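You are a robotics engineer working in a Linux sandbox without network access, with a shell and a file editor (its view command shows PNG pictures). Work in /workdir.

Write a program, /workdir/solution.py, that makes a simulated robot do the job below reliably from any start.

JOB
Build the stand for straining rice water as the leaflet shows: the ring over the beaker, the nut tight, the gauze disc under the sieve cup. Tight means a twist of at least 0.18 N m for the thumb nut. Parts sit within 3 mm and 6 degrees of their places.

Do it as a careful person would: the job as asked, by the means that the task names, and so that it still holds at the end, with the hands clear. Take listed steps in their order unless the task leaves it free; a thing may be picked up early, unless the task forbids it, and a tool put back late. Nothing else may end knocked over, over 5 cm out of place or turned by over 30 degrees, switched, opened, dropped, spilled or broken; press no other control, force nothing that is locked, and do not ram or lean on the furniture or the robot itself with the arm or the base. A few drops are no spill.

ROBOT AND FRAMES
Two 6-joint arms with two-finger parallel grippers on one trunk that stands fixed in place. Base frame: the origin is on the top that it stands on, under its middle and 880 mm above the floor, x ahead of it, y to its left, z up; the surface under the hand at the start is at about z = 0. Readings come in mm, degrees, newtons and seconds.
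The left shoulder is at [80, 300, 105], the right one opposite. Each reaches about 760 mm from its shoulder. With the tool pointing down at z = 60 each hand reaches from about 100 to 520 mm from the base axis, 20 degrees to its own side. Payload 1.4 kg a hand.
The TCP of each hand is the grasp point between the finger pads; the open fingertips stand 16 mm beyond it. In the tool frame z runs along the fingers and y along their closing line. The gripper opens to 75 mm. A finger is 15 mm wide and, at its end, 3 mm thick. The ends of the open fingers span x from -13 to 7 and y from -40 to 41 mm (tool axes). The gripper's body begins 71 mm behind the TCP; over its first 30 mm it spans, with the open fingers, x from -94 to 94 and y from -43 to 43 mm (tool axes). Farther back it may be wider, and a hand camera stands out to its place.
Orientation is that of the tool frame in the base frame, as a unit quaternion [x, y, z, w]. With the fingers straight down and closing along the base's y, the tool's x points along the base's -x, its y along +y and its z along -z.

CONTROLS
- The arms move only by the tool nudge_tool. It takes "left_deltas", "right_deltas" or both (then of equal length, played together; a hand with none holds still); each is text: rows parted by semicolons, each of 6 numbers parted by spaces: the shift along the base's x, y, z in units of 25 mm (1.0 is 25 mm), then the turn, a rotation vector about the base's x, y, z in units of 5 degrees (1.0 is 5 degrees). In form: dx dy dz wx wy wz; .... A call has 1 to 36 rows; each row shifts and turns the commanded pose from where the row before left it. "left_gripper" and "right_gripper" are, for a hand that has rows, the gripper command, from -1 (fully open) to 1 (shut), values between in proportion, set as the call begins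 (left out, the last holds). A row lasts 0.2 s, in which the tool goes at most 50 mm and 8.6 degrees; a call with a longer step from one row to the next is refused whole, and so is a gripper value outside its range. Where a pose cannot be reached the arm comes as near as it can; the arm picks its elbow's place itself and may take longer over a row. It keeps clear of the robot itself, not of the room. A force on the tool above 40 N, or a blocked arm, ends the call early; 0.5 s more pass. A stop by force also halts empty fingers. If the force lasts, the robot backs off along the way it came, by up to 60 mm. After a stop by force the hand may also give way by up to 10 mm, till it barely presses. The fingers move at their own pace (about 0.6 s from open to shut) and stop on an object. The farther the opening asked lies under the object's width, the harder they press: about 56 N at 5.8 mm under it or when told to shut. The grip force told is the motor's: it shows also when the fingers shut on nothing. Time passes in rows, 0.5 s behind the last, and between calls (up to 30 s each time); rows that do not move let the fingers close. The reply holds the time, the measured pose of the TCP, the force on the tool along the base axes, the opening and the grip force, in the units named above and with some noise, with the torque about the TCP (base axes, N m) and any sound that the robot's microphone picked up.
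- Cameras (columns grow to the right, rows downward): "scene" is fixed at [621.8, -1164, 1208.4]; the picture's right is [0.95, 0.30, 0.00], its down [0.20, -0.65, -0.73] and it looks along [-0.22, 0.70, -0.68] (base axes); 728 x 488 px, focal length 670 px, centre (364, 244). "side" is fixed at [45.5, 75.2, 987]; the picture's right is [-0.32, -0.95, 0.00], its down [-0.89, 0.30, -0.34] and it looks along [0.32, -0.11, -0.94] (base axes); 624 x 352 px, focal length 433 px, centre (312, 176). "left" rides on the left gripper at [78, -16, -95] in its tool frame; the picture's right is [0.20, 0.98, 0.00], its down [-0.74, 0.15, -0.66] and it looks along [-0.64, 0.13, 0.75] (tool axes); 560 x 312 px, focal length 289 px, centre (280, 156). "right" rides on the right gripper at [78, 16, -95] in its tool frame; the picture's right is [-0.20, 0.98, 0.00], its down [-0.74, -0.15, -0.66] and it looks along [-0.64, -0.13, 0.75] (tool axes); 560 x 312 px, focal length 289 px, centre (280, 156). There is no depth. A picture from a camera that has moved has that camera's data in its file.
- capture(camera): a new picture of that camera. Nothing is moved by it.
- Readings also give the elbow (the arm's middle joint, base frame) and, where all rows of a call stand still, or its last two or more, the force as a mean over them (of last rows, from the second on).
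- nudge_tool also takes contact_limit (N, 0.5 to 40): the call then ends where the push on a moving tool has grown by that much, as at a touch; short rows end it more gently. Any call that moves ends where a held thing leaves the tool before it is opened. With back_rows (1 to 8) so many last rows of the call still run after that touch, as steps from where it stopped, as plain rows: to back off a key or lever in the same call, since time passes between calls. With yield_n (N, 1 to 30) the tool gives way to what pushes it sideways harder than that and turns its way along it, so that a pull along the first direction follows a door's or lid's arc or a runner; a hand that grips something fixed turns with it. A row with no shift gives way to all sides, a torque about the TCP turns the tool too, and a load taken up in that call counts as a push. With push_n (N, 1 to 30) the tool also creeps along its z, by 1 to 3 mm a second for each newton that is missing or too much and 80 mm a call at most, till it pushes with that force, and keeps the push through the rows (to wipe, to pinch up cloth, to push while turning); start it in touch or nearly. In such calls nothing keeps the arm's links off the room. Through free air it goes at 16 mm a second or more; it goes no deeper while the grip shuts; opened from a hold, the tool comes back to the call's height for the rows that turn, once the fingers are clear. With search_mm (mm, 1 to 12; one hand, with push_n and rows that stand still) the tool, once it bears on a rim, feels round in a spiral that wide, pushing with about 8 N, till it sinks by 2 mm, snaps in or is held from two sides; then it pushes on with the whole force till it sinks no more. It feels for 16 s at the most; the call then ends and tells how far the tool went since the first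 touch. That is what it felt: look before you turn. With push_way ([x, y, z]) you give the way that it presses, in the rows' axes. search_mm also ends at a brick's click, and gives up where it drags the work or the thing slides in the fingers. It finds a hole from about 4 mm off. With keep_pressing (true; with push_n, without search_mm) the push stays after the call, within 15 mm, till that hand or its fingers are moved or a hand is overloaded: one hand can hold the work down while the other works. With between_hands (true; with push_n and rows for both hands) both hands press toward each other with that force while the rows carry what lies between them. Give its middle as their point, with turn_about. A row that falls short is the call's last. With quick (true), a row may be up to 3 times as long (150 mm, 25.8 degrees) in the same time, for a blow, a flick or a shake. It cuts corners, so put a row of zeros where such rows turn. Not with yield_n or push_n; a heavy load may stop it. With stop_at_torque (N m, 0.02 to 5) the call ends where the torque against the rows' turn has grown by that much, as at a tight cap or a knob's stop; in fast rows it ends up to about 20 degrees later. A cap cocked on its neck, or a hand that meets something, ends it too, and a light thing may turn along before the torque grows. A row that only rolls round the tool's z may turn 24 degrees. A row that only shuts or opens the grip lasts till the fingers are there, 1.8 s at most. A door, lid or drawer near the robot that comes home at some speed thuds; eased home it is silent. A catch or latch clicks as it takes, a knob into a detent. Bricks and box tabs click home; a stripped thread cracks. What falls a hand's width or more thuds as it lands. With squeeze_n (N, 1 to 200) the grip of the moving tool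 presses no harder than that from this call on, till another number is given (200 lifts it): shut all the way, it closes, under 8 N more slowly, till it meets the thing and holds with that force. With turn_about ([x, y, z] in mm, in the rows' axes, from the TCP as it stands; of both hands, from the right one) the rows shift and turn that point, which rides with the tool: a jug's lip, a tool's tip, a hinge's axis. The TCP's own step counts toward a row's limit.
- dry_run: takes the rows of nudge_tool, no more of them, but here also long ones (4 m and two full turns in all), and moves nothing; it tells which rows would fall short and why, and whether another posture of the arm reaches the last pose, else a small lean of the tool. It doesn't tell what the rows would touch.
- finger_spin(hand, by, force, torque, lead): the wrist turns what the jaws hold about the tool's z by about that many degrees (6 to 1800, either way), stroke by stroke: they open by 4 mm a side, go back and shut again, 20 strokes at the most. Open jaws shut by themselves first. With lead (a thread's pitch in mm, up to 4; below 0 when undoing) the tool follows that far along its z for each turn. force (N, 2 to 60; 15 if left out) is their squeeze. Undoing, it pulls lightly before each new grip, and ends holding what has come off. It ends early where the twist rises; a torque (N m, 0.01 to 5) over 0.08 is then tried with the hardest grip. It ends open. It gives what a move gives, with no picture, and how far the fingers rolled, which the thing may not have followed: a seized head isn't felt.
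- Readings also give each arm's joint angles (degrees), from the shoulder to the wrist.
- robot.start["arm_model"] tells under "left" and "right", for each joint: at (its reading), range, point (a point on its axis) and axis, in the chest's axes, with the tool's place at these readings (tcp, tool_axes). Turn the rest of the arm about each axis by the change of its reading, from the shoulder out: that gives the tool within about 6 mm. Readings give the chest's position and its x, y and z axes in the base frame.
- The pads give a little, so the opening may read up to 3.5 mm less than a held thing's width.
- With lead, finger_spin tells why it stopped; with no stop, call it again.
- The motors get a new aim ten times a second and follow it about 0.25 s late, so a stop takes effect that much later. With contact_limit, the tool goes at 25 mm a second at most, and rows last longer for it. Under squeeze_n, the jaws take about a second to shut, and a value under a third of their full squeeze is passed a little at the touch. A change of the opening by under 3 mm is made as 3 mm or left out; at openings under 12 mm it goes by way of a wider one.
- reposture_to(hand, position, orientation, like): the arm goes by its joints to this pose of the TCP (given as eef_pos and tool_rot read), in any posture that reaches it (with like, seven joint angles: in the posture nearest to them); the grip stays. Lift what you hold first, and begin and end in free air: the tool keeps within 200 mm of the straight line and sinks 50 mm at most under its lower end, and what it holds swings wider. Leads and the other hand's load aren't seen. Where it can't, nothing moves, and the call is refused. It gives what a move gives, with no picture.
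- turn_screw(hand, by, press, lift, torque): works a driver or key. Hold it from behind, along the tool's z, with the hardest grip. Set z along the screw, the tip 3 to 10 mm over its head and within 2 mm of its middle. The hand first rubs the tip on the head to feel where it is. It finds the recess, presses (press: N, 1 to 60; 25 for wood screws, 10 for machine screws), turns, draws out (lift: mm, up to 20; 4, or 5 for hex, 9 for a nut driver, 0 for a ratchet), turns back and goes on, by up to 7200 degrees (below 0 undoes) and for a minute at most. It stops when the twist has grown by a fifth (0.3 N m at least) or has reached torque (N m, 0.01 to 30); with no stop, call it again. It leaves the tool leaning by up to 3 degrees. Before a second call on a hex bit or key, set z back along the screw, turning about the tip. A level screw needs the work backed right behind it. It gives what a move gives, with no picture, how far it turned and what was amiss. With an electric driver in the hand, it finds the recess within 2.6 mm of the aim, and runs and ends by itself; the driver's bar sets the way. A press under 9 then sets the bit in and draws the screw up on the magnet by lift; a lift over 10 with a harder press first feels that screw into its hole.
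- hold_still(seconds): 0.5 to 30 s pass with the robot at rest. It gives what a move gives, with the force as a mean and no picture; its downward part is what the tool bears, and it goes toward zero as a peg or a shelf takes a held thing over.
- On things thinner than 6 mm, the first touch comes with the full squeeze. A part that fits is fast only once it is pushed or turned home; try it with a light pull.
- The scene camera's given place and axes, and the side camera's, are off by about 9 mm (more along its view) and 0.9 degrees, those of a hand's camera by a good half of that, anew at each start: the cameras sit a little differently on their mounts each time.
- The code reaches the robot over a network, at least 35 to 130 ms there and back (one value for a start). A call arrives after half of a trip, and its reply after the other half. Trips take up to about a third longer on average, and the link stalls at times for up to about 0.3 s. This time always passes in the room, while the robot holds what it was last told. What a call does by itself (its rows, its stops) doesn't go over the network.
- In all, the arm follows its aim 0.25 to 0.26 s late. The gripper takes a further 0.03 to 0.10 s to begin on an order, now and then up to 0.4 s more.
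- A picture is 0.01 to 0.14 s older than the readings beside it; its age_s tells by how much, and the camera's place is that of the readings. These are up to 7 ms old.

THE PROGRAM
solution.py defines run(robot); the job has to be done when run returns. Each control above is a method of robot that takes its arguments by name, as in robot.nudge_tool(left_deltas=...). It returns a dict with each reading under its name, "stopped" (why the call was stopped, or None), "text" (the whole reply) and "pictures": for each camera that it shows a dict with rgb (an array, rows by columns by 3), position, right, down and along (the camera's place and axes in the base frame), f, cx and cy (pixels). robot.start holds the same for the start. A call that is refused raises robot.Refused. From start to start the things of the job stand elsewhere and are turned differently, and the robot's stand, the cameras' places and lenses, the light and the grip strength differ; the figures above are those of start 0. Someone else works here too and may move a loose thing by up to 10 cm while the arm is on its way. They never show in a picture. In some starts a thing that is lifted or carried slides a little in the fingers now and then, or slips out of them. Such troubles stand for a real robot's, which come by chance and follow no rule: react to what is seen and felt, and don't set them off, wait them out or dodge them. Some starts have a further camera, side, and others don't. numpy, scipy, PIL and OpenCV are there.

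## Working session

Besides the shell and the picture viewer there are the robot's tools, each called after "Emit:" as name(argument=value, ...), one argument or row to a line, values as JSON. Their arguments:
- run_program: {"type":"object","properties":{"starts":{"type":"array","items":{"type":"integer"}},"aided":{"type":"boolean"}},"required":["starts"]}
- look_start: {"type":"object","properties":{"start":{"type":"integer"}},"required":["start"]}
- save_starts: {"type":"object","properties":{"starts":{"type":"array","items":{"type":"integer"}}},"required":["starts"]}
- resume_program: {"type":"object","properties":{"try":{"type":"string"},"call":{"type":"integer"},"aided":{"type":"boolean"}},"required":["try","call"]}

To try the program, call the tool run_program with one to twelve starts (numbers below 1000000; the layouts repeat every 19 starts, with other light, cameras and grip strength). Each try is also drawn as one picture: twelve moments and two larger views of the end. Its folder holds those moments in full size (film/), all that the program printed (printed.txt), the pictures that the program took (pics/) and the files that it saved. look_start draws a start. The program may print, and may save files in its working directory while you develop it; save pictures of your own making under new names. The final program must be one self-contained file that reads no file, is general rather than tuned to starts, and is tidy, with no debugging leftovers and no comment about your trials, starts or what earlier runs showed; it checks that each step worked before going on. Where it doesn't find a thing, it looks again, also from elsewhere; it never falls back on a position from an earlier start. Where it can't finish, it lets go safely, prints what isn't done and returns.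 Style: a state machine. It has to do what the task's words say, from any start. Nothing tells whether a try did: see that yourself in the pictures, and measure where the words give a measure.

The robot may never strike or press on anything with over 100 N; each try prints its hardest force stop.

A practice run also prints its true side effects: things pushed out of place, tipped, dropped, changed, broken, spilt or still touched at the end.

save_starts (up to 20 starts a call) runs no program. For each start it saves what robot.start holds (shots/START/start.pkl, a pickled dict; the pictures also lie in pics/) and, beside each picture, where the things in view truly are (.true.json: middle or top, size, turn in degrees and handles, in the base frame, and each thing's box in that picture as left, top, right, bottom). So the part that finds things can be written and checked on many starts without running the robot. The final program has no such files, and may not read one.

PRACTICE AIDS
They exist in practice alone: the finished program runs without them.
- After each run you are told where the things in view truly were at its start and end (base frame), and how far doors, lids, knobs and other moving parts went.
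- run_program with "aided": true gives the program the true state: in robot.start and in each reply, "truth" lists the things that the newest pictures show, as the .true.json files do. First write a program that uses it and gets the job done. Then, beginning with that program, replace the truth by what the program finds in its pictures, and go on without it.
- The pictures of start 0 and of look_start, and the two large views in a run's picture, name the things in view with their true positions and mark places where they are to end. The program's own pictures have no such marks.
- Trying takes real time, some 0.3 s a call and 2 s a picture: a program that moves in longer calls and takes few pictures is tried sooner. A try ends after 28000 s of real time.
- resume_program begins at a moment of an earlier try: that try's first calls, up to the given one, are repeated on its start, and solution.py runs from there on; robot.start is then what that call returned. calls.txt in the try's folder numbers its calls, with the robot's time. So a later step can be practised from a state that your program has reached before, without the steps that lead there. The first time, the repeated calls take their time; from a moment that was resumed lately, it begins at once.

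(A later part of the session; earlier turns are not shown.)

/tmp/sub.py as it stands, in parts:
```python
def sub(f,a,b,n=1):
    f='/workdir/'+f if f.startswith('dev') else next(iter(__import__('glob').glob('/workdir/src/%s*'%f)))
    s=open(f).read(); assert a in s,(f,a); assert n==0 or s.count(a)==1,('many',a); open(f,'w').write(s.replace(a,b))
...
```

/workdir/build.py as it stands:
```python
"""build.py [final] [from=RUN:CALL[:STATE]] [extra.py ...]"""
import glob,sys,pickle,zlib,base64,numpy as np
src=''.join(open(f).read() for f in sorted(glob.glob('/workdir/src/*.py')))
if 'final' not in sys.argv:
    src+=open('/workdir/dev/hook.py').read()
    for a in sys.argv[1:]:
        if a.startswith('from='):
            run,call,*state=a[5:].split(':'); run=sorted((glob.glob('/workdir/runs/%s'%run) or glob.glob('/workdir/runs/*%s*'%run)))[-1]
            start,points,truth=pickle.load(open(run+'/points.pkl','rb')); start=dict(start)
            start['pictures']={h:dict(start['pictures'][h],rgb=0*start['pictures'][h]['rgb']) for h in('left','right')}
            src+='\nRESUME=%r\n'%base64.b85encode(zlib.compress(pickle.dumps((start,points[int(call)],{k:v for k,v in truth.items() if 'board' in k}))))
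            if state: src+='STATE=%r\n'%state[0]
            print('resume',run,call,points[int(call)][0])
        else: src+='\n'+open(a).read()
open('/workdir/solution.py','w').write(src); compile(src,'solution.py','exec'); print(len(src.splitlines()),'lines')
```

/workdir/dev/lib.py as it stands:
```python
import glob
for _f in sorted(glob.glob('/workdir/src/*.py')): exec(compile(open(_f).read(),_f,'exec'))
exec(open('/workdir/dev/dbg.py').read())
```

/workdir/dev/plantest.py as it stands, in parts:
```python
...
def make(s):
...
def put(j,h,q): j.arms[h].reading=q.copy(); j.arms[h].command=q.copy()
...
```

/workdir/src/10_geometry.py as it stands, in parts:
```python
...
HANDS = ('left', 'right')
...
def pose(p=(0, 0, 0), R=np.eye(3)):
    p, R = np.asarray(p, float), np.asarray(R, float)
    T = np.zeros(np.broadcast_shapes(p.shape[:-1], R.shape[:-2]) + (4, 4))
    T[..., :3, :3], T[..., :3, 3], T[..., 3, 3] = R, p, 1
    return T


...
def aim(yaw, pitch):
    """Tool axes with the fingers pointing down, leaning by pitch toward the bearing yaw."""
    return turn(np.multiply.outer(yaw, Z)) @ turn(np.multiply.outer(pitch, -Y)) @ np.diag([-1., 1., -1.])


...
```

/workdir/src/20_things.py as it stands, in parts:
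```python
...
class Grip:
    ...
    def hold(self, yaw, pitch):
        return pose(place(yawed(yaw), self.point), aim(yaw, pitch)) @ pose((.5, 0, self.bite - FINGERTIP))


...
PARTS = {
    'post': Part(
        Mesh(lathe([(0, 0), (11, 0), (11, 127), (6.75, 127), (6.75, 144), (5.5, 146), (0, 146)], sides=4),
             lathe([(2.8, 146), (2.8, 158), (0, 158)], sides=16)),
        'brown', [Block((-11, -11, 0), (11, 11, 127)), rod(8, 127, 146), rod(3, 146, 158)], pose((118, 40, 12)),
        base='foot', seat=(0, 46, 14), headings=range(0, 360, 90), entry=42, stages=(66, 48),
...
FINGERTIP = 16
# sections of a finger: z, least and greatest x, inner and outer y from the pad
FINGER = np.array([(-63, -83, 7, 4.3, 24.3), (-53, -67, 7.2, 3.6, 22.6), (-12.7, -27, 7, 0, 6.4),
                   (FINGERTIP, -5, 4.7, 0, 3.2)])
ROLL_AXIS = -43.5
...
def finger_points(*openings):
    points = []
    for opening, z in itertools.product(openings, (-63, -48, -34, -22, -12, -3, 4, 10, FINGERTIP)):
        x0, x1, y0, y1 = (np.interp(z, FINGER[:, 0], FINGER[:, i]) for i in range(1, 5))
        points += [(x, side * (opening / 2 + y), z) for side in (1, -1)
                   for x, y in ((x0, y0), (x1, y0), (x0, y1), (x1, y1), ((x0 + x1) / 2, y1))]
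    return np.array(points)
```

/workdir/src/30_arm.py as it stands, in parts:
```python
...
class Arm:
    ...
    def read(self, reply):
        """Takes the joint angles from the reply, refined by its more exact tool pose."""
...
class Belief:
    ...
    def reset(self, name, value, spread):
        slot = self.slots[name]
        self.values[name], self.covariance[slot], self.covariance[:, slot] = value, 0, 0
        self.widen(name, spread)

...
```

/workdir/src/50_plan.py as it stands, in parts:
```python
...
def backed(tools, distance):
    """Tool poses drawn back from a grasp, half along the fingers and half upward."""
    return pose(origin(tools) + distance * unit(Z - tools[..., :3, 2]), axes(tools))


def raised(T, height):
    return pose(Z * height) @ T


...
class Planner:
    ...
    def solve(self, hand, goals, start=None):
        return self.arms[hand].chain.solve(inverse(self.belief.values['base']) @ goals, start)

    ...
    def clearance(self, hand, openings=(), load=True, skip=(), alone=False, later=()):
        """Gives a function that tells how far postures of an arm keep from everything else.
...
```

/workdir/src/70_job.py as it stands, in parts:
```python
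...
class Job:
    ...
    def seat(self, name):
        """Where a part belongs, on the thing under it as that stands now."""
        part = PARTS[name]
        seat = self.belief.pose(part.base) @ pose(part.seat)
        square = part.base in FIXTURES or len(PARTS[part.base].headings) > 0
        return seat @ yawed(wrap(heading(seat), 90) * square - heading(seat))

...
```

```bash
cd /workdir && cat src/70_job*
```

```text
# --------------------------------------------------------------------------------------------------------- job

SNUG, TIGHT = .18, .42      # N m as the motors tell it, which is up to 0.15 more than the nut gets
LIMITS = (2.8, 2.5, 5, 5)   # for the faults of a part on its place
TALLEST = 100               # how high a loose part may stand
PATIENCE = 7                # setbacks with one part before it is given up


def within(*tolerances):
    """Weights for a miss of a pose: mm along the three axes, then degrees about them."""
    return np.diag(1 / np.array(tolerances, float))


class Job:
    """The state machine. Each state is a method that returns the next state, or None at the end."""

    def __init__(self, robot):
        self.robot = robot
        self.arms = {hand: Arm(hand, robot.start) for hand in HANDS}
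        self.belief = Belief(self.arms, robot.start)
        self.eyes = Eyes(robot, self.arms, self.belief)
        self.planner = Planner(self.arms, self.belief, self.eyes)
        self.mover = Mover(robot, self.arms, self.belief, self.planner)
        self.todo, self.plan, self.cameras = list(PARTS), None, HANDS
        self.name = self.todo[0]        # the part in turn
        self.setbacks, self.failed_holds, self.eyepoints, self.nut_heights = 0, [], [], []

    def run(self, state):
        while state:
            try:
                state = state()
            except (Setback, self.robot.Refused) as trouble:
                print(f'{self.name}: {trouble}')
                self.setbacks += 1
                state = self.recover if self.setbacks <= PATIENCE + 2 else self.abandon

    # ------------------------------------------------------------------------------------------------ helpers

    def seat(self, name):
        """Where a part belongs, on the thing under it as that stands now."""
        part = PARTS[name]
        seat = self.belief.pose(part.base) @ pose(part.seat)
        square = part.base in FIXTURES or len(PARTS[part.base].headings) > 0
        return seat @ yawed(wrap(heading(seat), 90) * square - heading(seat))

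    def ahead(self, name):
        """The places of the parts that are still to be put on before this one."""
        seats = {}
        for other in self.todo[:self.todo.index(name)]:
            with self.belief.supposing(seats):
                seats[other] = self.seat(other)
        return seats

    def shut_in(self, name):
        """Whether a part would be hard to get at once those before it are in place."""
        if name not in self.todo[1:] or name not in self.belief or PARTS[name].base in self.todo:
            return False
        now = self.planner.taking(name)[1].min()
        with self.belief.supposing(self.ahead(name)):
            return self.planner.taking(name)[1].min() > now + 2

    def faults(self, name):
        """By how much a part is off its place: sideways and in height in mm, in lean and in turn in degrees."""
        T = inverse(self.seat(name)) @ self.belief.pose(name)
        turned = min((abs(wrap(heading(T) - way)) for way in PARTS[name].headings), default=0)
        return np.array([norm(place(T, PARTS[name].mesh.centre[2] * Z)[:2]), abs(T[2, 3]), tilt(T), turned])

    def goal(self):
        return self.seat(self.name) @ yawed(self.plan.spin) if self.plan.stop is None else self.plan.stop

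    def misfit(self):
        """The step from the present part's goal to where it is."""
        return gap(self.goal(), self.belief.pose(self.name))

    def tool_for(self, T):
        return T @ inverse(self.belief.values[self.name])

    def key(self):
        """The point of the held part that meets its guide first, in the tool's frame."""
        return place(self.belief.values[self.name], PARTS[self.name].key * Z)

    def park(self, *hands):
        """Draws hands back to their sides; one that finds no way is tried again after the other."""
        for hand in hands * 2:
            side = 1 if hand == 'left' else -1
            joints = self.arms[hand].chain.solve(pose((230, 300 * side, 200), aim(-20 * side, 20)))[0]
            if abs(joints - self.belief.joints(hand)).max() > 5:
                self.mover.visit(hand, [joints])

    def unsettle(self, spread):
        """Allows for small shifts of what has been built so far, and for the post's play in its socket."""
        built = [name for name in PARTS if name not in self.todo]
        for name in built:
            self.belief.widen(name, spread * np.array([1, 1, .6, 1, 1, 1.5]) * (.4 if name == 'post' else 1))
        self.belief.sway([name for name in built if name != 'beaker'], place(self.seat('post'), 20 * Z), spread)

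    def gripping(self):
        width = self.plan.grip.width
        return max(width - 5, .5) < self.arms[self.plan.hand].width < width + 5

    def over_place(self):
        """Whether the part in turn is on or over its place."""
        T = inverse(self.seat(self.name)) @ self.belief.pose(self.name)
        return norm(T[:2, 3]) < 12 and T[2, 3] > -6 and tilt(T) < 25

    def watch(self):
        """Makes sure that the part is still in the hand, and finds how it lies there."""
        self.unsettle(.15)
        if not self.gripping() or self.eyes.look(self.cameras, self.name) is False:
            raise Setback('not seen in the hand')

    def missing(self):
        return [name for name in PARTS if name not in self.belief]

    def views(self, targets, count):
        """Moves the cameras to one view of the target points after another, and yields the hand for each."""
        tried = []
        for hand in (HANDS if targets[:, 1].mean() > 0 else HANDS[::-1]) * count:
            with self.planner.keeping_above(TALLEST if self.missing() else 0):
                self.park(OTHER[hand])
                postures = self.planner.viewpoints(hand, targets, (190, 240, 290), [self.name], tried=tried)
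                arrived = self.mover.visit(hand, postures)
            if arrived:
                tried.append(origin(self.belief.camera(hand)[0]))
                yield hand

    def sighted(self):
        """The cameras that see the part in turn, if need be from elsewhere."""
        name = self.name
        if self.eyes.look(self.cameras, name):
            return self.cameras
        targets = place(self.belief.pose(name), PARTS[name].mesh.samples[:24])
        return next(([hand] for hand in self.views(targets, 2) if self.eyes.look([hand], name)), [])

    # ------------------------------------------------------------------------------------------------- states

    def survey(self):
        """Looks at the board from both sides, and finds it and the parts."""
        belief, eyes = self.belief, self.eyes
        for place_x, place_y, yaw, pitch in ((235, 215, 36, 12), (200, 230, 40, 20), (260, 260, 55, 15)):
            for hand, side in zip(HANDS, (1, -1)):
                self.mover.command(hand, pose((place_x, place_y * side, 175), aim(-yaw * side, pitch)))
            for hand in HANDS:
                eyes.capture(hand)
            first = next((hand for hand in HANDS if eyes.find_board(hand)), None)
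            if first:
                break
        else:
            print('the parts board is not found')
            return self.report
        eyes.fit([OTHER[first]], list(FIXTURES), 70)
        for hand in HANDS:
            eyes.set_balance(hand)
            eyes.fit([hand], [hand])
        for name in PARTS:
            eyes.search(HANDS, name)
        return self.seek if self.missing() else self.choose

    def choose(self):
        """Decides how the part in turn is taken and put."""
        name = self.name = 'nut' if self.shut_in('nut') else self.todo[0]
        if name not in self.belief:
            return self.seek
        if PARTS[name].threaded and self.nut_heights and self.over_place():
            self.mover.reach(self.plan.hand, backed(self.nut_start()[0], 6))
            return self.stroke
        if self.over_place() and (self.faults(name) < LIMITS).all() and not PARTS[name].threaded:
            return self.advance
        self.plan = self.planner.plan(name, self.seat(name), None, self.failed_holds, self.ahead(name))
        return self.approach

    def seek(self):
        """Looks for the missing parts at one spot after another."""
        name, seat = self.name, self.seat(self.name)
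        spots = [(-110, 140), (40, 160), (-110, -140), (100, -100), (-220, 110), (-220, -100), (-40, 0), (110, 60)]
        spots = [np.r_[spot, 20] for spot in spots] + [origin(seat) + PARTS[name].entry * Z]
        if self.plan:
            spots.sort(key=lambda spot: norm(spot[:2] - origin(self.belief.pose(self.plan.hand))[:2]))
        for spot in spots:
            for hand in self.views(circle(50, 0, 12) + spot, 1):
                self.eyes.look([hand])
                for part in self.missing():
                    self.eyes.search([hand], part, hints=[seat] * (part == name))
                if not self.missing():
                    return self.choose
        if name in self.belief:
            return self.choose
        self.setbacks += PATIENCE // 2
        raise Setback('not found')

    def approach(self):
        """Brings the open hand before the part and makes sure that it still lies there."""
        name, plan, belief = self.name, self.plan, self.belief
        self.park(OTHER[plan.hand])
        planned = belief.pose(name)
        self.mover.reach(plan.hand, backed(planned @ plan.hold, 40))
        if self.eyes.look([plan.hand], name) is False:
            belief.forget(name)
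            return self.seek
        if len(PARTS[name].rests) > 1:
            self.eyes.doubt([plan.hand], name)
        change = gap(planned, belief.pose(name))
        return self.choose if norm(change[:3]) > 6 or norm(change[3:]) > 8 else self.grasp

    def grasp(self):
        name, plan, belief, mover = self.name, self.plan, self.belief, self.mover
        hand = plan.hand
        mover.jaws(hand, plan.grip.opening)
        for height, weights in ((16, within(2.5, 2.5, 4, 2.5, 2.5, 2.5)), (0, within(1.3, 1.3, 2, 2, 2, 2))):
            goal = backed(belief.pose(name) @ plan.hold, height)
            mover.line(hand, goal)
            mover.trim(hand, goal, (0, 0, 10), weights, 6)
            if height and self.eyes.look([hand], name) is False:
                raise Setback('lost from sight')
        mover.jaws(hand, 0, PARTS[name].squeeze)
        belief.attach(name, hand)
        if not self.gripping():
            self.failed_holds.append(plan.hold)
            raise Setback('missed')
        return self.lift

    def lift(self):
        name, hand, part = self.name, self.plan.hand, PARTS[self.name]
        height = origin(self.belief.pose(name))[2]
        rise = origin(self.seat(name))[2] + part.stages[0] - height if self.over_place() else part.draw * (height < 90)
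        self.mover.line(hand, raised(self.belief.pose(hand), max(rise, 0)), free=False)
        self.cameras = [hand]
        self.watch()
        return self.carry

    def carry(self):
        """Brings the part over its place, and the other hand's camera to where it sees that from the side."""
        name, hand, part = self.name, self.plan.hand, PARTS[self.name]
        held = replace(self.plan, hold=inverse(self.belief.values[name]))
        self.plan = self.planner.plan(name, self.seat(name), held, (), self.ahead(name), self.setbacks > PATIENCE)
        self.park(OTHER[hand])
        goal = self.goal()
        if self.plan.stop is not None:
            self.mover.reach(hand, self.tool_for(raised(goal, 30)), 16)
            return self.set_down
        self.mover.reach(hand, self.tool_for(raised(goal, part.stages[0])), 16)
        mouth = place(goal, (part.entry + part.key) * Z)
        targets = mouth + np.vstack([circle(min(part.mesh.radius, 30), z, 8) for z in (-12, 0, 12, 24)])
        sight = mouth - origin(self.belief.camera(hand)[0])
        pressing = self.planner.solve(hand, self.tool_for(raised(goal, -12)))[0]
        postures = self.planner.viewpoints(OTHER[hand], targets, (190, 230, 280, 340), (name, part.base), sight,
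                                           self.eyepoints, [pressing])
        if self.mover.visit(OTHER[hand], postures):
            self.cameras = [OTHER[hand], hand]
            self.eyepoints.append(origin(self.belief.camera(OTHER[hand])[0]))
        return self.align

    def set_down(self):
        """Stands the part on the board, to take it again in a better way."""
        hand, mover = self.plan.hand, self.mover
        self.watch()
        goal = self.tool_for(raised(self.goal(), 8))
        mover.line(hand, goal, 4)
        mover.trim(hand, goal, self.key(), within(6, 6, 4, 1.5, 1.5, 4))
        mover.dip(hand, self.key(), self.misfit()[2] + 3, 1)
        return self.release

    def align(self):
        """Lowers the part stage by stage, and lines it up so that a dip takes it into its guide."""
        hand, part, mover = self.plan.hand, PARTS[self.name], self.mover
        stages = list(part.stages[1:])
        for _ in range(10):
            self.watch()
            if (norm(gap(self.plan.hold, inverse(self.belief.values[self.name])).reshape(2, 3)) > 7).any():
                raise Setback('slid in the fingers')
            key, arc = self.key(), mover.arc(hand, self.key())
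            goal = self.tool_for(raised(self.goal(), stages[0]))
            goal = pose((arc + Z) * (part.entry - part.stages[-1])) @ goal
            weights = within(part.slack, part.slack, 3, 2, 2, 2.5)
            weights[:2, 2] = arc[:2] / part.slack
            miss = mover.miss(hand, goal, key)
            if len(stages) == 1 and abs(weights @ miss).max() < 1:
                break
            if abs(miss[2]) > 8:
                mover.line(hand, raised(goal, 2), 4)
            if len(stages) > 1:
                stages.pop(0)
                mover.trim(hand, goal, key, within(2, 2, 4, 3, 3, 3), 3)
            else:
                mover.trim(hand, goal, key, np.diag([1.8, 1.8, 1.15, 1.4, 1.4, 1.3]) @ weights)
        return self.insert

    def insert(self):
        """Lowers the part into its guide and presses it home."""
        hand, part, mover = self.plan.hand, PARTS[self.name], self.mover
        key, goal = self.key(), self.tool_for(self.goal())

        def height():
            return -mover.miss(hand, goal, key)[2]
        mover.dip(hand, key, height() - part.entry + 4, part.push)
        if part.threaded:
            self.watch()
            if self.misfit()[2] > part.entry - 3.5:
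                mover.feel_in(hand, 4)
                self.unsettle(.5)
                self.watch()
            if norm(self.misfit()[:2]) > 2.5 or self.misfit()[2] > part.entry - 3.5:
                raise Setback('not on the stud')
            return self.screw
        if height() > part.entry - 2:
            mover.press(hand, key, part.push, 2)
        while 2.5 < height() < part.entry - 1:
            before = height()
            mover.line(hand, raised(goal, max(before - 14, -1)), 3, free=False)
            if before - height() < 2:
                break
        mover.press(hand, key, part.push)
        self.unsettle(.5)
        self.watch()
        before = np.inf
        for wiggle in (.3, .5, .5, .5, .5):
            if not 2 < self.misfit()[2] < before - .7:
                break
            before = self.misfit()[2] if wiggle > .3 else np.inf
            mover.press(hand, self.key(), part.push * 1.5, part.push * wiggle)
            self.watch()
        if self.misfit()[2] > part.entry / 2:
            raise Setback('does not go in')
        return self.release

    def screw(self):
        """Starts the nut on its thread with the grip that carried it."""
        name, hand, belief = self.name, self.plan.hand, self.belief
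        self.park(OTHER[hand])
        self.cameras, self.nut_heights = [hand], [self.misfit()[2]]
        belief.detach(name)
        turns = self.planner.sweep(name, hand, self.plan.grip, pose(-origin(belief.pose(name))) @ belief.pose(hand))
        self.spin(min(turns, default=-15), 2)
        return self.stroke

    def spin(self, angle, force):
        """Turns the gripped nut briskly; tells whether it went freely."""
        hand, centre = self.plan.hand, origin(self.belief.pose(self.name))
        try:
            self.mover.swing(hand, centre, angle, free=False, force=force, stop_at_torque=.15)
        except Resistance:
            return False
        return self.arms[hand].wrench[5] < SNUG

    def nut_start(self):
        """The tool pose from which the hand can turn the nut farthest, and the bearing at which that turn ends."""
        hold = self.plan.grip.hold(0, 45)
        turns = self.planner.sweep(self.name, self.plan.hand, self.plan.grip, hold)
        if len(turns) < 5:
            raise Setback('no room to turn it')
        return yawed(turns[-1], origin(self.belief.pose(self.name))) @ hold, turns[0]

    def regrip(self, squeeze):
        """Lets go of the nut and takes it again as far back as the hand can; gives the turn that it has before it."""
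        name, hand, belief, mover = self.name, self.plan.hand, self.belief, self.mover
        (start, end), centre = self.nut_start(), origin(belief.pose(name))
        mover.jaws(hand, self.plan.grip.opening)
        mover.swing(hand, centre, bearing(start) - bearing(belief.pose(hand)), raised(start, 2), 12)
        belief.reset(name, raised(self.seat(name), self.misfit()[2]), [.4, .4, .7, 1, 1, 0])
        if not self.eyes.look([hand], name) or norm(self.misfit()[:2]) > 4:
            belief.forget(name)
            raise Setback('not seen on the stud')
        self.nut_heights.append(self.misfit()[2])
        if len(self.nut_heights) > 10 and self.nut_heights[-11] - self.nut_heights[-1] < 1:
            raise Setback('does not run down the thread')
        start = pose(origin(belief.pose(name)) - centre) @ start
        mover.trim(hand, start, (0, 0, 10), within(1.3, 1.3, 1.7, 3, 3, 4), 6)
        mover.jaws(hand, 0, squeeze)
        if not self.gripping():
            raise Setback('missed on the stud')
        return end - bearing(belief.pose(hand))

    def stroke(self):
        """Runs the nut down by one sweep of the hand."""
        return self.stroke if self.spin(self.regrip(PARTS[self.name].squeeze), 1) else self.tighten

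    def tighten(self):
        """Turns the nut on in short steps with a hard grip, till the twist shows that it is tight."""
        hand, arm = self.plan.hand, self.arms[self.plan.hand]
        for _ in range(int(-self.regrip(56) / 7)):
            self.mover.swing(hand, origin(self.belief.pose(self.name)), -7, pace=3, free=False)
            if arm.wrench[5] > TIGHT:
                return self.release
        return self.tighten if arm.wrench[5] > SNUG else self.stroke

    def let_go(self):
        """Opens the fingers and draws the hand back."""
        hand, mover = self.plan.hand, self.mover
        if self.name in self.belief.holders:
            self.belief.detach(self.name)
        mover.jaws(hand, self.plan.grip.opening)
        mover.line(hand, backed(self.belief.pose(hand), 35), free=False)
        mover.jaws(hand, WIDEST)

    def release(self):
        self.let_go()
        return self.check if self.setbacks <= PATIENCE else self.withdraw

    def check(self):
        """Sees whether the part has stayed where it was put."""
        name = self.name
        self.unsettle(.5)
        cameras = self.sighted()
        if not cameras:
            self.belief.forget(name)
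            raise Setback('not seen where it was put')
        if self.misfit()[2] > 2:
            self.eyes.adopt(cameras, name, [(T, [1, 1, 1, 2, 2, 3], 1) for T in (self.belief.pose(name), self.goal())])
        if self.plan.stop is not None:
            return self.choose
        if (self.faults(name) > LIMITS).any():
            raise Setback('does not sit right')
        return self.advance

    def advance(self):
        """Goes on to the next part."""
        self.eyes.loose.discard(self.name)
        self.todo.remove(self.name)
        self.setbacks, self.failed_holds, self.eyepoints, self.plan = 0, [], [], None
        self.park(*HANDS)
        return self.choose if self.todo else self.review

    def recover(self):
        """After a setback, goes on with the part if it is still held, and else frees the hand and looks for it anew."""
        name = self.name
        if name in self.belief.holders:
            if self.gripping() and self.eyes.look([self.plan.hand], name) is not False:
                return self.lift
            self.belief.forget(name)
        if self.plan and self.arms[self.plan.hand].width < WIDEST - 5:
            self.let_go()
        return self.choose if self.todo and self.setbacks <= PATIENCE else self.withdraw

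    def review(self):
        """Looks the finished stand over, with the hands off it."""
        self.unsettle(.7)
        for hand in self.views(place(self.belief.pose('post'), grid((-40, 40), (-40, 40), (0, 100, 200))), 1):
            self.eyes.look([hand])
        for name in PARTS:
            if (self.faults(name) > LIMITS).any():
                print(f'the {name} has shifted on its place')
        return self.withdraw

    def withdraw(self):
        self.park(*HANDS)
        return self.report

    def abandon(self):
        """The last resort: lowers a hand that holds something till it touches, lets go and lifts the hands."""
        for hand in HANDS:
            deltas, gripper = hand + '_deltas', hand + '_gripper'
            if hand in self.belief.holders.values():
                self.robot.nudge_tool(**{deltas: '; '.join(['0 0 -.3 0 0 0'] * 36)}, contact_limit=8)
            self.robot.nudge_tool(**{deltas: '0 0 0 0 0 0', gripper: -1})
            self.robot.nudge_tool(**{deltas: '; '.join(['0 0 .5 0 0 0'] * 6)})
        return self.report

    def report(self):
        print('Not done: ' + ', '.join(self.todo) if self.todo else 'The stand is built.')


def run(robot):
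    job = Job(robot)
    job.run(job.survey)
```

```bash
cd /workdir && cat dev/show.py | head -60; ls runs 2>/dev/null | tail -20; ls
```

```text
"""show.py RUN [redo] [zoom=name] CALL...: overlays of the looks that ended at these calls; redo runs the look anew with the present code"""
import sys,os
exec(open('/workdir/dev/lib.py').read())
from PIL import Image
def find(run):
    return run if os.path.isdir(run) else sorted((glob.glob('/workdir/runs/%s'%run) or glob.glob('/workdir/runs/*%s*'%run)))[-1]
class Rec:
    def __init__(s,run):
        s.run=find(run); s.calls,s.snaps=pickle.load(open(s.run+'/calls.pkl','rb')); s.start=s.calls[0][2]
        s.pics=sorted([f for f in glob.glob(s.run+'/pics/*.png') if '/000_' not in f],key=lambda f:int(os.path.basename(f).split('_')[0]))
    def capture(s,camera):
        r=dict(s.calls[s.i][2]); r['pictures']={camera:dict(r['pictures'][camera],rgb=np.array(Image.open(s.pics[s.k]).convert('RGB')))}; s.i+=1; s.k+=1
        return r
    def at(s,call):
        return min(s.snaps,key=lambda n:abs(n['call']+len(n['hands'])-1-call))
    def job(s,n,redo=False):
        j=Job(s); s.i,s.k=n['call'],n['shot']
        for h in HANDS: vars(j.arms[h]).update(n['arms'][h])
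        vars(j.eyes).update({k:__import__('copy').deepcopy(v) for k,v in n['eyes'].items()}); j.belief.holders=dict(n['holders']); j.belief.seen_at=dict(n['seen_at']); j.belief.restore(n['saved'])
        if redo: j.out=j.eyes.look(n['hands'],n['focus'],*n['args'][0],**n['args'][1])
        else:
            for h in n['hands']: j.eyes.capture(h)
            j.belief.restore(n.get('after',n['saved']))
        return j
def overlay(j,h,zoom=None,size=420,dots=True):
    names=[n for n in THINGS if n in j.belief]+list(HANDS); v=j.eyes.views[h]
    pts=[t[1][0] for t in j.eyes.measure([h],names,4 if zoom is None else 3)] if dots else []
    if zoom is None: return paint(v,pts,1.25)
    v.pose=j.belief.camera(h)[0]; px=v.pixels(place(j.belief.pose(zoom),THINGS[zoom].mesh.corners)); px=np.clip(px,0,v.size)
    c=(px.min(0)+px.max(0))/2; r=max(np.ptp(px,axis=0).max()/2+14,36); k=size/(2*r)
    im=cv2.warpAffine((255*(np.clip(v.raw,0,255)/255)**.75).astype(np.uint8),np.array([[k,0,-(c[0]-r)*k],[0,k,-(c[1]-r)*k]]),(size,size),flags=cv2.INTER_CUBIC)
    cols=((0,255,255),(255,0,255),(255,255,0),(0,255,0),(255,0,0))
    for i,uv in enumerate(pts):
        for x,y in ((uv-c+r)*k).astype(int):
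            if 0<=x<size-1 and 0<=y<size-1: im[y:y+2,x:x+2]=cols[i%5]
    return np.ascontiguousarray(im[::-1,::-1])
if __name__=='__main__':
    A=sys.argv[1:]; R=Rec(A[0]); zoom=next((a[5:] for a in A if a.startswith('zoom=')),None); ims,labs=[],[]
    for c in [a for a in A[1:] if a.rstrip('lr').isdigit()]:
        n=R.at(int(c.rstrip('lr'))); j=R.job(n,'redo' in A)
        for h in n['hands']:
            if c[-1] in 'lr' and c[-1]!=h[0]: continue
            ims.append(overlay(j,h,zoom,dots='plain' not in A)); labs.append('%s %s %s'%(c,h,n['focus']))
    mont(ims,'/workdir/v/a.png',min(len(ims),4 if zoom else 2),1,labs)
008_start3
009_start25
009_start3
010_start25
011_start25
012_start25
013_start25
014_start25
015_start25
016_start25
017_start25
018_start25
019_start0
019_start1
019_start2
019_start5
020_start1
020_start15
020_start18
020_start4
L
S
build.py
dev
pics
runs
shots
solution.py
src
start0
tools_sum.py
v
```

```bash
cd /workdir && cat dev/hook.py; cat dev/plantest.py; cat S; cat L
```

```text
# ======================= development hook (not part of the final program)
import pickle, time, traceback, copy
np.set_printoptions(precision=1, suppress=True, linewidth=220)
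LOG = open('log.txt', 'w')
TRUTH, SNAPS, JOB, RATES = {}, [], [], []
TNAME = {'post': 'square post', 'cone': 'filter cone', 'lid': 'sieve lid', 'nut': 'thumb nut', 'disc': 'gauze disc', 'ring': 'ring arm', 'cup': 'sieve cup', 'beaker': 'measuring beaker', 'foot': 'stand foot'}
class Recorder:
    def __init__(self, robot):
        self.robot, self.start, self.Refused, self.calls, self.shots = robot, robot.start, robot.Refused, [], 0
        self.calls.append(('start', {}, robot.start)); self.truth(robot.start)
    def truth(self, r):
        t = r.get('truth')
        if t:
            for x in (t['things'] if isinstance(t, dict) else t): TRUTH[x['name']] = dict(x, call=len(self.calls))
    def __getattr__(self, name):
        def call(**kw):
            try: r = getattr(self.robot, name)(**kw)
            except self.Refused as e:
                self.calls.append((name, kw, str(e))); say('REFUSED', name, str(e)[:200]); raise
            slim = dict(r); slim['pictures'] = {k: {a: b for a, b in v.items() if a != 'rgb'} for k, v in (r.get('pictures') or {}).items()}
            self.shots += len(slim['pictures']); self.truth(r)
            self.calls.append((name, kw, slim))
            if r.get('stopped'): say('STOPPED', r['stopped'])
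            for line in r.get('text', '').splitlines():
                if 'sound' in line or 'heard' in line: say('SOUND', line)
            return r
        return call
def say(*a):
    print('%3d' % (len(JOB[0].robot.calls) - 1), *a, file=LOG); LOG.flush()
def wrap_method(cls, name, after, before=None):
    if not hasattr(cls, name): return
    old = getattr(cls, name)
    def new(self, *a, **k):
        if before: before(self, *a, **k)
        n = len(JOB[0].robot.calls); out = old(self, *a, **k); after(self, out, len(JOB[0].robot.calls) - n, *a, **k); return out
    new.__name__ = name; setattr(cls, name, new)
def p6(T): return np.r_[origin(T), rotvec(axes(T))]
POINTS = {}
def checkpoint(j):
    skip = ('robot', 'arms', 'belief', 'eyes', 'planner', 'mover', 'views', 'chain', 'plan', 'random')
    d = {k: {a: b for a, b in vars(o).items() if a not in skip} for k, o in dict(job=j, belief=j.belief, eyes=j.eyes, **j.arms).items()}
    d['belief']['covariance'] = d['belief']['covariance'].astype(np.float32)
    if j.plan: d['plan'] = dict(vars(j.plan), grip=next((n, i) for n in PARTS for i, g in enumerate(PARTS[n].grips) if g is j.plan.grip))
    return pickle.dumps(d)
def resume(j, data):
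    d = pickle.loads(data); d['belief']['covariance'] = d['belief']['covariance'].astype(float)
    for k, o in dict(job=j, belief=j.belief, eyes=j.eyes, **j.arms).items(): vars(o).update(d[k])
    if 'plan' in d: n, i = d['plan']['grip']; j.plan = Plan(**dict(d['plan'], grip=PARTS[n].grips[i]))
    for h in HANDS: j.eyes.views[h] = View(j.robot.start['pictures'][h])
def state_hook(name):
    old = getattr(Job, name)
    def new(self):
        POINTS[len(self.robot.calls) - 1] = (name, checkpoint(self))
        say('==', name, [self.name], 't=%s' % next((c[2]['t'] for c in self.robot.calls[::-1] if isinstance(c[2], dict) and 't' in c[2]), 0)); return old(self)
    new.__name__ = name; setattr(Job, name, new)
for _n in 'survey choose seek approach grasp lift carry align insert release check recover screw stroke tighten finish set_down review give_up advance withdraw abandon report'.split():
    if hasattr(Job, _n): state_hook(_n)
def versus(name):
    t, b = TRUTH.get(TNAME.get(name)), TRUTH.get('strainer parts board'); j = JOB[0]
    if not t or not b or name not in j.belief or t['call'] < len(j.robot.calls) - 3: return ''
    T = j.belief.pose(name); c = np.array(t['centre']) - np.array(b['centre']) * [1, 1, 0]
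    return 'TRUE %s t%s y%s err %s t%.0f' % (c, t['tilt'], t['yaw'], place(T, THINGS[name].mesh.centre) - c, tilt(T))
def snap(self, hands, focus=None, *a, **k):
    j = JOB[0]; b = self.belief
    SNAPS.append(dict(call=len(j.robot.calls), shot=j.robot.shots, hands=list(hands), focus=focus, args=(a, k), saved=b.save(), holders=dict(b.holders), seen_at=dict(b.seen_at),
                      arms={h: {k: copy.copy(v) for k, v in vars(a).items() if k != 'chain'} for h, a in self.arms.items()},
                      eyes={k: copy.copy(v) for k, v in vars(self).items() if k not in ('robot', 'arms', 'belief', 'views')}))
def after_look(self, out, n, hands, focus=None, *a, **k):
    j = JOB[0]; s = ''; SNAPS[-1]['after'] = self.belief.save(); SNAPS[-1]['truth'] = copy.deepcopy(TRUTH)
    if focus and focus in self.belief:
        if focus in self.belief.holders and j.plan and j.todo and focus == j.name:
            s = 'misfit %s slip %s' % (j.misfit(), gap(inverse(j.plan.hold), self.belief.values[focus]))
        else: s = 'at %s' % p6(self.belief.pose(focus))
    say('look', ''.join(h[0] for h in hands), focus, out, s, versus(focus), '|', ' '.join(RATES)); RATES.clear()
wrap_method(Eyes, 'look', after_look, snap)
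def after_fit(self, out, n, hands, names, *a, **k): RATES.append('%s=%.2f' % (names[0][:4] if len(names) == 1 else 'fix', out))
wrap_method(Eyes, 'fit', after_fit)
def after_rate(self, out, n, hands, name, *a, **k): RATES[-1] += '(%.1f)' % out
wrap_method(Eyes, 'rate', after_rate)
def after_search(self, out, n, hands, name, *a, **k):
    say('search', name, out, p6(self.belief.pose(name)) if name in self.belief else '', versus(name), '|', ' '.join(RATES[-6:])); RATES.clear()
wrap_method(Eyes, 'search', after_search)
def after_trim(self, out, n, hand, goal, key, tol, *a, **k):
    T = self.belief.pose(hand); say('trim', out, n, np.r_[place(T, key) - place(goal, key), gap(goal, T)[3:]])
wrap_method(Mover, 'trim', after_trim)
def after_line(self, out, n, hand, goal, *a, **k): say('line', hand[0], 'off', gap(goal, self.belief.pose(hand)), 'F', self.arms[hand].wrench[:3], 'w', self.arms[hand].width)
wrap_method(Mover, 'line', after_line)
def after_swing(self, out, n, hand, centre, angle, *a, **k):
    arm = self.arms[hand]
    with np.printoptions(precision=2): say('swing %.0f to %.1f' % (angle, bearing(self.belief.pose(hand))), 'tcp', place(self.belief.pose(hand), (0, 0, 11)) - centre, 'F', arm.wrench[:3].round(1), 'T', arm.wrench[3:], 'lag', arm.command - arm.reading, 'w', arm.width)
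wrap_method(Mover, 'swing', after_swing)
def after_push(self, out, n, hand, *a, **k):
    j = JOB[0]; say('dip/press', a[1:], j.misfit() if j.name in self.belief else '')
wrap_method(Mover, 'dip', after_push); wrap_method(Mover, 'press', after_push)
def after_jaws(self, out, n, hand, *a, **k): say('jaws', hand[0], a, self.arms[hand].width)
wrap_method(Mover, 'jaws', after_jaws)
def after_plan(self, p, n, name, seat, *a, **k):
    g = seat @ yawed(p.spin) if p.stop is None else p.stop
    say('plan', p.hand, 'pitch %.0f bearing %.0f > %.0f' % (tilt(p.hold @ pose(R=np.diag([-1, 1, -1.]))), bearing(self.belief.pose(name) @ p.hold), bearing(g @ p.hold)), '' if p.stop is None else 'STOP %s' % p6(p.stop))
wrap_method(Planner, 'plan', after_plan)
def after_route(self, out, n, hand, goal, *a, **k): say('route', hand[0], len(out), 'to', origin(self.tools(hand, goal)).round(), goal.round())
wrap_method(Planner, 'route', after_route)
def run(robot):
    rec = Recorder(robot); t0 = time.process_time(); state = None
    if 'RESUME' in globals():
        import base64, zlib
        rec.start, (state, data), TRUTH0 = pickle.loads(zlib.decompress(base64.b85decode(RESUME))); rec.calls[0] = ('start', {}, rec.start); TRUTH.update(TRUTH0)
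    job = Job(rec); JOB[:] = [job]
    try:
        if state: resume(job, data); job.mover.read(robot.start) if 't' in robot.start else None
        if 'setup' in globals(): setup(job)
        job.run(getattr(job, globals().get('STATE', state)) if state else job.survey)
    except Exception:
        print(traceback.format_exc()[-1200:])
    finally:
        print('calls', len(rec.calls), 'pictures', rec.shots, 'cpu %.0f' % (time.process_time() - t0))
        pickle.dump((rec.calls, SNAPS), open('calls.pkl', 'wb')); pickle.dump((rec.start, POINTS, TRUTH), open('points.pkl', 'wb')); LOG.close()

_adv = Job.advance
def advance(self):
    say('DONE', self.name, self.faults(self.name), versus(self.name)); return _adv(self)
Job.advance = advance
exec(open('dev/lib.py').read())
import json,os
SIDE=int(os.environ.get('SIDE',1))
N={'square post':('post',79),'filter cone':('cone',46),'sieve lid':('lid',15.5),'thumb nut':('nut',8),'gauze disc':('disc',9),'ring arm':('ring',10),'sieve cup':('cup',17),'measuring beaker':('beaker',42.5)}
def truth(s):
    t={}
    for c in('side','left','right','scene'):
        try: t.update({x['name']:x for x in json.load(open('shots/%d/pics/000_%s.true.json'%(s,c)))['things']})
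        except FileNotFoundError: pass
    return t
def make(s):
    st=pickle.load(open('shots/%d/start.pkl'%s,'rb')); t={**truth(s+19),**truth(s)}
    class R: start=st
    j=Job(R); b=np.array(t['strainer parts board']['centre'])*[1,1,0]; j.belief.reset('base',pose(-b),np.ones(6))
    for k,(n,dz) in N.items():
        if PARTS[n].home is not None: T=PARTS[n].home
        else:
            x=t[k]; c=np.array(x['centre'])-b; R_=turn(x['yaw']*Z*(n=='cup'))
            if x['tilt']>60: R_=turn({4:183,15:179,18:16}[s]*Z)@PARTS[n].rests[1][0]
            elif x['tilt']>5: R_=turn(-x['tilt']*Y)
            T=pose(c-R_@PARTS[n].mesh.centre,R_)
        j.belief.reset(n,T,np.ones(6))
    for h in HANDS: j.eyes.views[h]=View(st['pictures'][h])
    return j,b
def put(j,h,q): j.arms[h].reading=q.copy(); j.arms[h].command=q.copy()
def bear(T): return np.arctan2(-T[1,0]+T[1,2]*0,-T[0,0])/RAD
def show(j,p,n):
    T=j.belief.pose(n)@p.hold; g=j.goal()@p.hold
    return '%s %s%d:%d>%d'%(n[:4],p.hand[0],tilt(p.hold@pose(R=np.diag([-1,1,-1.]))).round(),bear(T).round(),bear(g).round())
def trial(j,verbose=True):
    out=[]; tries=0
    while j.todo:
        for h,sd in zip(HANDS,(1,-1)): put(j,h,j.arms[h].chain.solve(pose((230,300*sd,200),aim(-20*sd,20)))[0])
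        n=j.name='nut' if j.shut_in('nut') and tries<3 else j.todo[0]; part=PARTS[n]
        try:
            tries+=1
            if tries>4: raise Setback
            p=j.plan=j.planner.plan(n,j.seat(n),None,(),j.ahead(n)); g=j.goal(); o=show(j,p,n)
            if p.stop is not None:
                out.append(o+' STOP%s t%d'%(origin(g)[:2].round(),tilt(g))); j.belief.reset(n,g,np.ones(6)); continue
            out.append(o)
        except Setback: g=j.seat(n)@yawed(part.headings[0] if len(part.headings) else 0); out.append(n+' NONE')
        j.belief.reset(n,g,np.ones(6)); j.todo.remove(n); tries=0
        if os.environ.get('UPTO')==n: break
    return out
if __name__=='__main__':
  for s in map(int,sys.argv[1:]) if sys.argv[1:] else range(19):
    j,b=make(s); t0=time.time(); out=trial(j)
    print(s,b[:2],' | '.join(out),'%.0fs'%(time.time()-t0))
#!/usr/bin/env python3
"""S RUN: one-screen digest of each start of a run"""
import glob,sys,re
for d in sorted(glob.glob('/workdir/runs/%s_*'%sys.argv[1])):
    print('#',d.split('/')[-1], ' | '.join(l.strip()[:110] for l in open(d+'/printed.txt')))
    try: lines=open(d+'/log.txt').read().splitlines()
    except: continue
    out=[]
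    for l in lines:
        l=re.sub(r' +',' ',l.strip()).replace('[ ','[').replace(' ]',']')
        m=re.match(r'(\d+) DONE (\w+) (\[.*?\])',l)
        if m: out.append('%s %s%s'%(m[1],m[2],m[3].replace('. ',' ').replace('.]',']')))
        elif re.match(r'\d+ == (recover|seek|set_down|abandon)',l): out.append(l.split(' [')[0].replace('== ','').upper())
        elif 'SOUND' in l or 'REFUSED' in l or ('STOPPED' in l and 'torque grew' not in l): out.append(l[:120])
    print('  ','; '.join(out))
#!/bin/bash
# L RUN FROM TO [width]: compact log
d=$(ls -d /workdir/runs/$1 2>/dev/null || ls -d /workdir/runs/*$1* | tail -1)
awk -v a=${2:-0} -v b=${3:-99999} '$1>=a && $1<=b' $d/log.txt | sed 's/  */ /g; s/\[ /[/g; s/ \]/]/g; s/\. / /g; s/\.\]/]/g; s/-0\([] ]\)/0\1/g; s/np.float64//g' | cut -c1-${4:-170}
```

```bash
cd /workdir && python3 dev/show.py 020_start18 zoom=post 156l 2>&1 | tail -3; python3 - <<'E'
import os
print(os.path.exists('/workdir/v/a.png'))
E
./L 020_start18 140 160
```

```text
True
142 trim True 4 [0 0 0 -0.2 0.3 -0.3]
144 look lr beaker True misfit [0.9 0.2 13.8 -0.3 0.2 -0.3] slip [-0.1 -0.1 0.2 0.1 0.1 0] TRUE [21 -28 82] t0 y-29.0 err [0.1 0.4 0.3] t0 | fix=0.42 fix=0.34 ring=0.48(1
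144 == insert ['beaker'] t=236.6
150 dip/press ((9.79582338537211), 3) [1.2 3 9.8 0 0.7 -0.1]
152 dip/press (3, 2) [1.6 4.9 9.5 0.9 0.8 0]
154 dip/press (3,) [1.7 5.3 9.4 1 0.8 0]
156 look lr beaker True misfit [1.8 5.1 9.3 0.9 0.7 0.1] slip [-0.1 -0.2 0.3 0.1 0.1 0] TRUE [23 -23 77] t1 y-29.0 err [-0.7 -0.6 0.8] t1 | fix=0.43 fix=0.34 cone=0.53(1.
158 dip/press (4.5, 0.8999999999999999) [1.8 6.6 8.5 1.4 0.9 0.1]
160 look lr beaker True misfit [1.6 6.7 8.6 1.6 0.8 0.1] slip [-0.2 -0.2 0.3 0.1 -0.1 0] TRUE [22 -22 77] t2 y-28.0 err [0.2 -0.5 0.1] t2 | fix=0.43 fix=0.35 cone=0.55(1.
```

View /workdir/v/a.png

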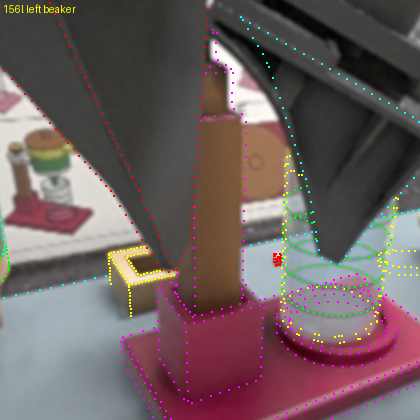

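```bash
cd /workdir && cat dev/sub.py && python3 - <<'E'
exec(open('/workdir/dev/sub.py').read())
sub('20',"""FINGER = np.array([(-63, -83, 7, 4.3, 24.3), (-53, -67, 7.2, 3.6, 22.6), (-12.7, -27, 7, 0, 6.4),
                   (FINGERTIP, -5, 4.7, 0, 3.2)])""","""FINGER = np.array([(-63, -93, 7, 4.3, 24.3), (-56, -90, 7, 3.8, 23), (-50, -65, 7.2, 3.4, 21.4),
                   (-12.7, -27, 7, 0, 6.4), (FINGERTIP, -5, 4.7, 0, 3.2)])""")
sub('20',"(-63, -48, -34, -22, -12, -3, 4, 10, FINGERTIP)","(-56, -47, -34, -22, -12, -3, 4, 10, FINGERTIP)")
E
python3 build.py && python3 dev/show.py 020_start18 zoom=post 156l; time UPTO=beaker python3 dev/plantest.py
```

```text
def sub(f,a,b,n=1):
    f='/workdir/'+f if f.startswith('dev') else next(iter(__import__('glob').glob('/workdir/src/%s*'%f)))
    s=open(f).read(); assert a in s,(f,a); assert n==0 or s.count(a)==1,('many',a); open(f,'w').write(s.replace(a,b))
def cut(f,a,b,new):
    f='/workdir/'+f if f.startswith('dev') else next(iter(__import__('glob').glob('/workdir/src/%s*'%f)))
    s=open(f).read(); i=s.index(a); j=s.index(b,i+1) if b else len(s); open(f,'w').write(s[:i]+new+s[j:])
2144 lines
0 [385.  -5.] post l30:0>0 | beak r30:60>60 3s
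1 [385.  -5.] post l30:0>0 | beak r30:60>60 4s
2 [335. -55.] post r30:0>0 | beak l20:-45>-45 4s
3 [385.  -5.] post l30:0>0 | beak r30:60>60 4s
4 [385.  -5.] post l30:0>0 | beak r75:3>60 STOP[-79. 167.] t88 | beak l50:-108>0 9s
5 [385.  45.] post l25:0>0 | beak r30:60>60 3s
6 [385.  -5.] post l30:0>0 | beak r30:60>60 3s
7 [335. -55.] post r30:0>0 | beak r30:60>60 4s
8 [385.  -5.] post l30:0>0 | beak l20:-45>-45 4s
9 [335.  -5.] post l25:0>0 | beak r30:60>60 4s
10 [335.  -5.] post l25:0>0 | beak r30:60>60 4s
11 [385.  95.] post l25:0>0 | beak r35:60>60 4s
12 [385.  45.] post l25:0>0 | beak r30:60>60 3s
13 [335. -55.] post r30:0>0 | beak l20:-45>-45 4s
14 [335.  45.] post l25:0>0 | beak r30:60>60 4s
15 [385.  45.] post l25:0>0 | beak r65:-8>53 STOP[-79. 167.] t88 | beak l50:-108>0 8s
16 [385.  -5.] post l30:0>0 | nut r20:45>45 STOP[-70. 120.] t0 | beak r30:60>60 10s
17 [385.  -5.] post l30:0>0 | beak r30:60>60 3s
18 [385. -55.] post r35:0>0 | nut r115:16>45 STOP[-86. 104.] t90 | beak r30:60>60 10s
real	1m31.465s
user	1m30.324s
sys	0m1.286s
```

View /workdir/v/a.png

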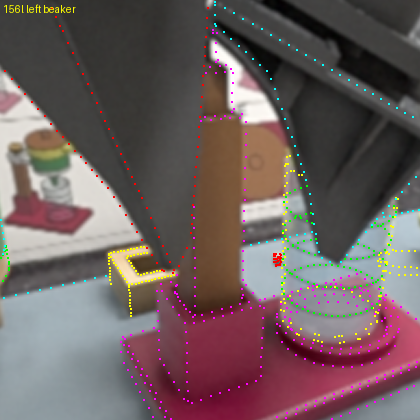

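```bash
cd /workdir && cat > /tmp/t1.py <<'E'
exec(open('dev/plantest.py').read().split("if __name__")[0])
j,b=make(0)
for h,sd in zip(HANDS,(1,-1)): put(j,h,j.arms[h].chain.solve(pose((230,300*sd,200),aim(-20*sd,20)))[0])
j.belief.reset('post',j.seat('post'),np.ones(6)); j.todo.remove('post'); j.name='beaker'
g=PARTS['beaker'].grips[0]
for hand in HANDS:
  for yaw in range(-60,91,15):
    row=[]
    for pitch in range(15,65,5):
        T=j.seat('beaker')@g.hold(yaw,pitch)
        st=np.array([T,backed(T,35),raised(T,32)])
        q,m=j.planner.solve(hand,st)
        r=j.planner.clearance(hand,[55,65,75],False,['beaker'],True)(q).min()
        row.append('%3d/%3d'%(r,m.min()) if m.min()>3 else '   -   ')
    print(hand[0],'%3d'%yaw,' '.join(row))
E
python3 /tmp/t1.py
```

```text
l -60   5/  3   5/ 17   7/ 27   2/ 36  -4/ 45 -10/ 38 -15/ 31 -16/ 24 -18/ 18 -20/ 13
l -45  14/  4   9/ 18   5/ 28   0/ 38  -5/ 43  -7/ 36 -10/ 29  -8/ 22 -10/ 16 -10/ 10
l -30   0/  3  -3/ 17  -5/ 27  -7/ 37  -6/ 45  -5/ 37  -4/ 30  -2/ 24   0/ 18 -11/ 12
l -15    -      0/ 14   1/ 23   4/ 32   5/ 40   4/ 42   3/ 35   1/ 29   0/ 23  -1/ 18
l   0    -      5/  8   5/ 17   5/ 24   5/ 31   5/ 38   6/ 43   8/ 38   9/ 33   1/ 28
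l  15    -       -      4/  7   6/ 12   6/ 18   6/ 22   9/ 27  11/ 31  10/ 36  -1/ 30
l  30    -       -       -       -       -       -       -     19/  3  14/  3    -   
l  45    -       -       -       -       -       -       -       -       -       -   
l  60    -       -       -       -       -       -       -       -       -       -   
l  75    -       -       -       -       -       -       -       -       -       -   
l  90    -       -       -       -       -       -       -       -       -       -   
r -60    -       -       -       -       -       -       -       -       -       -   
r -45    -       -       -       -       -       -       -       -       -       -   
r -30   0/  4  -3/  7  -5/ 10  -7/ 12  -6/ 15  -5/ 17  -4/ 19  -2/ 20   0/ 21 -11/ 22
r -15  -1/  9   0/ 14   1/ 19   4/ 24   5/ 29   4/ 33   3/ 37   1/ 33   0/ 29  -1/ 25
r   0   5/ 13   5/ 20   5/ 26   5/ 33   5/ 38   5/ 33   6/ 27   8/ 22   9/ 17   1/ 12
r  15   2/ 15   3/ 24   4/ 31   6/ 39   6/ 34   6/ 27   9/ 21  11/ 15  10/ 10  -1/  4
r  30   0/ 17   0/ 25  -1/ 34   2/ 38   3/ 31   7/ 24  15/ 18  19/ 12  14/  6    -   
r  45   0/ 17   2/ 25   1/ 34   1/ 38  10/ 31  19/ 24  23/ 18  23/ 12  17/  6    -   
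r  60 -11/ 15  -2/ 24   4/ 31  13/ 39  21/ 33  30/ 27  19/ 21   8/ 15  -2/ 10 -13/  4
r  75  -3/ 13   4/ 20  13/ 27  21/ 33  30/ 38  31/ 33  19/ 27   8/ 22  -2/ 17 -13/ 12
r  90   0/  9   8/ 14  17/ 19  27/ 24  34/ 29  27/ 34  22/ 37  10/ 33   0/ 28  -8/ 24
```

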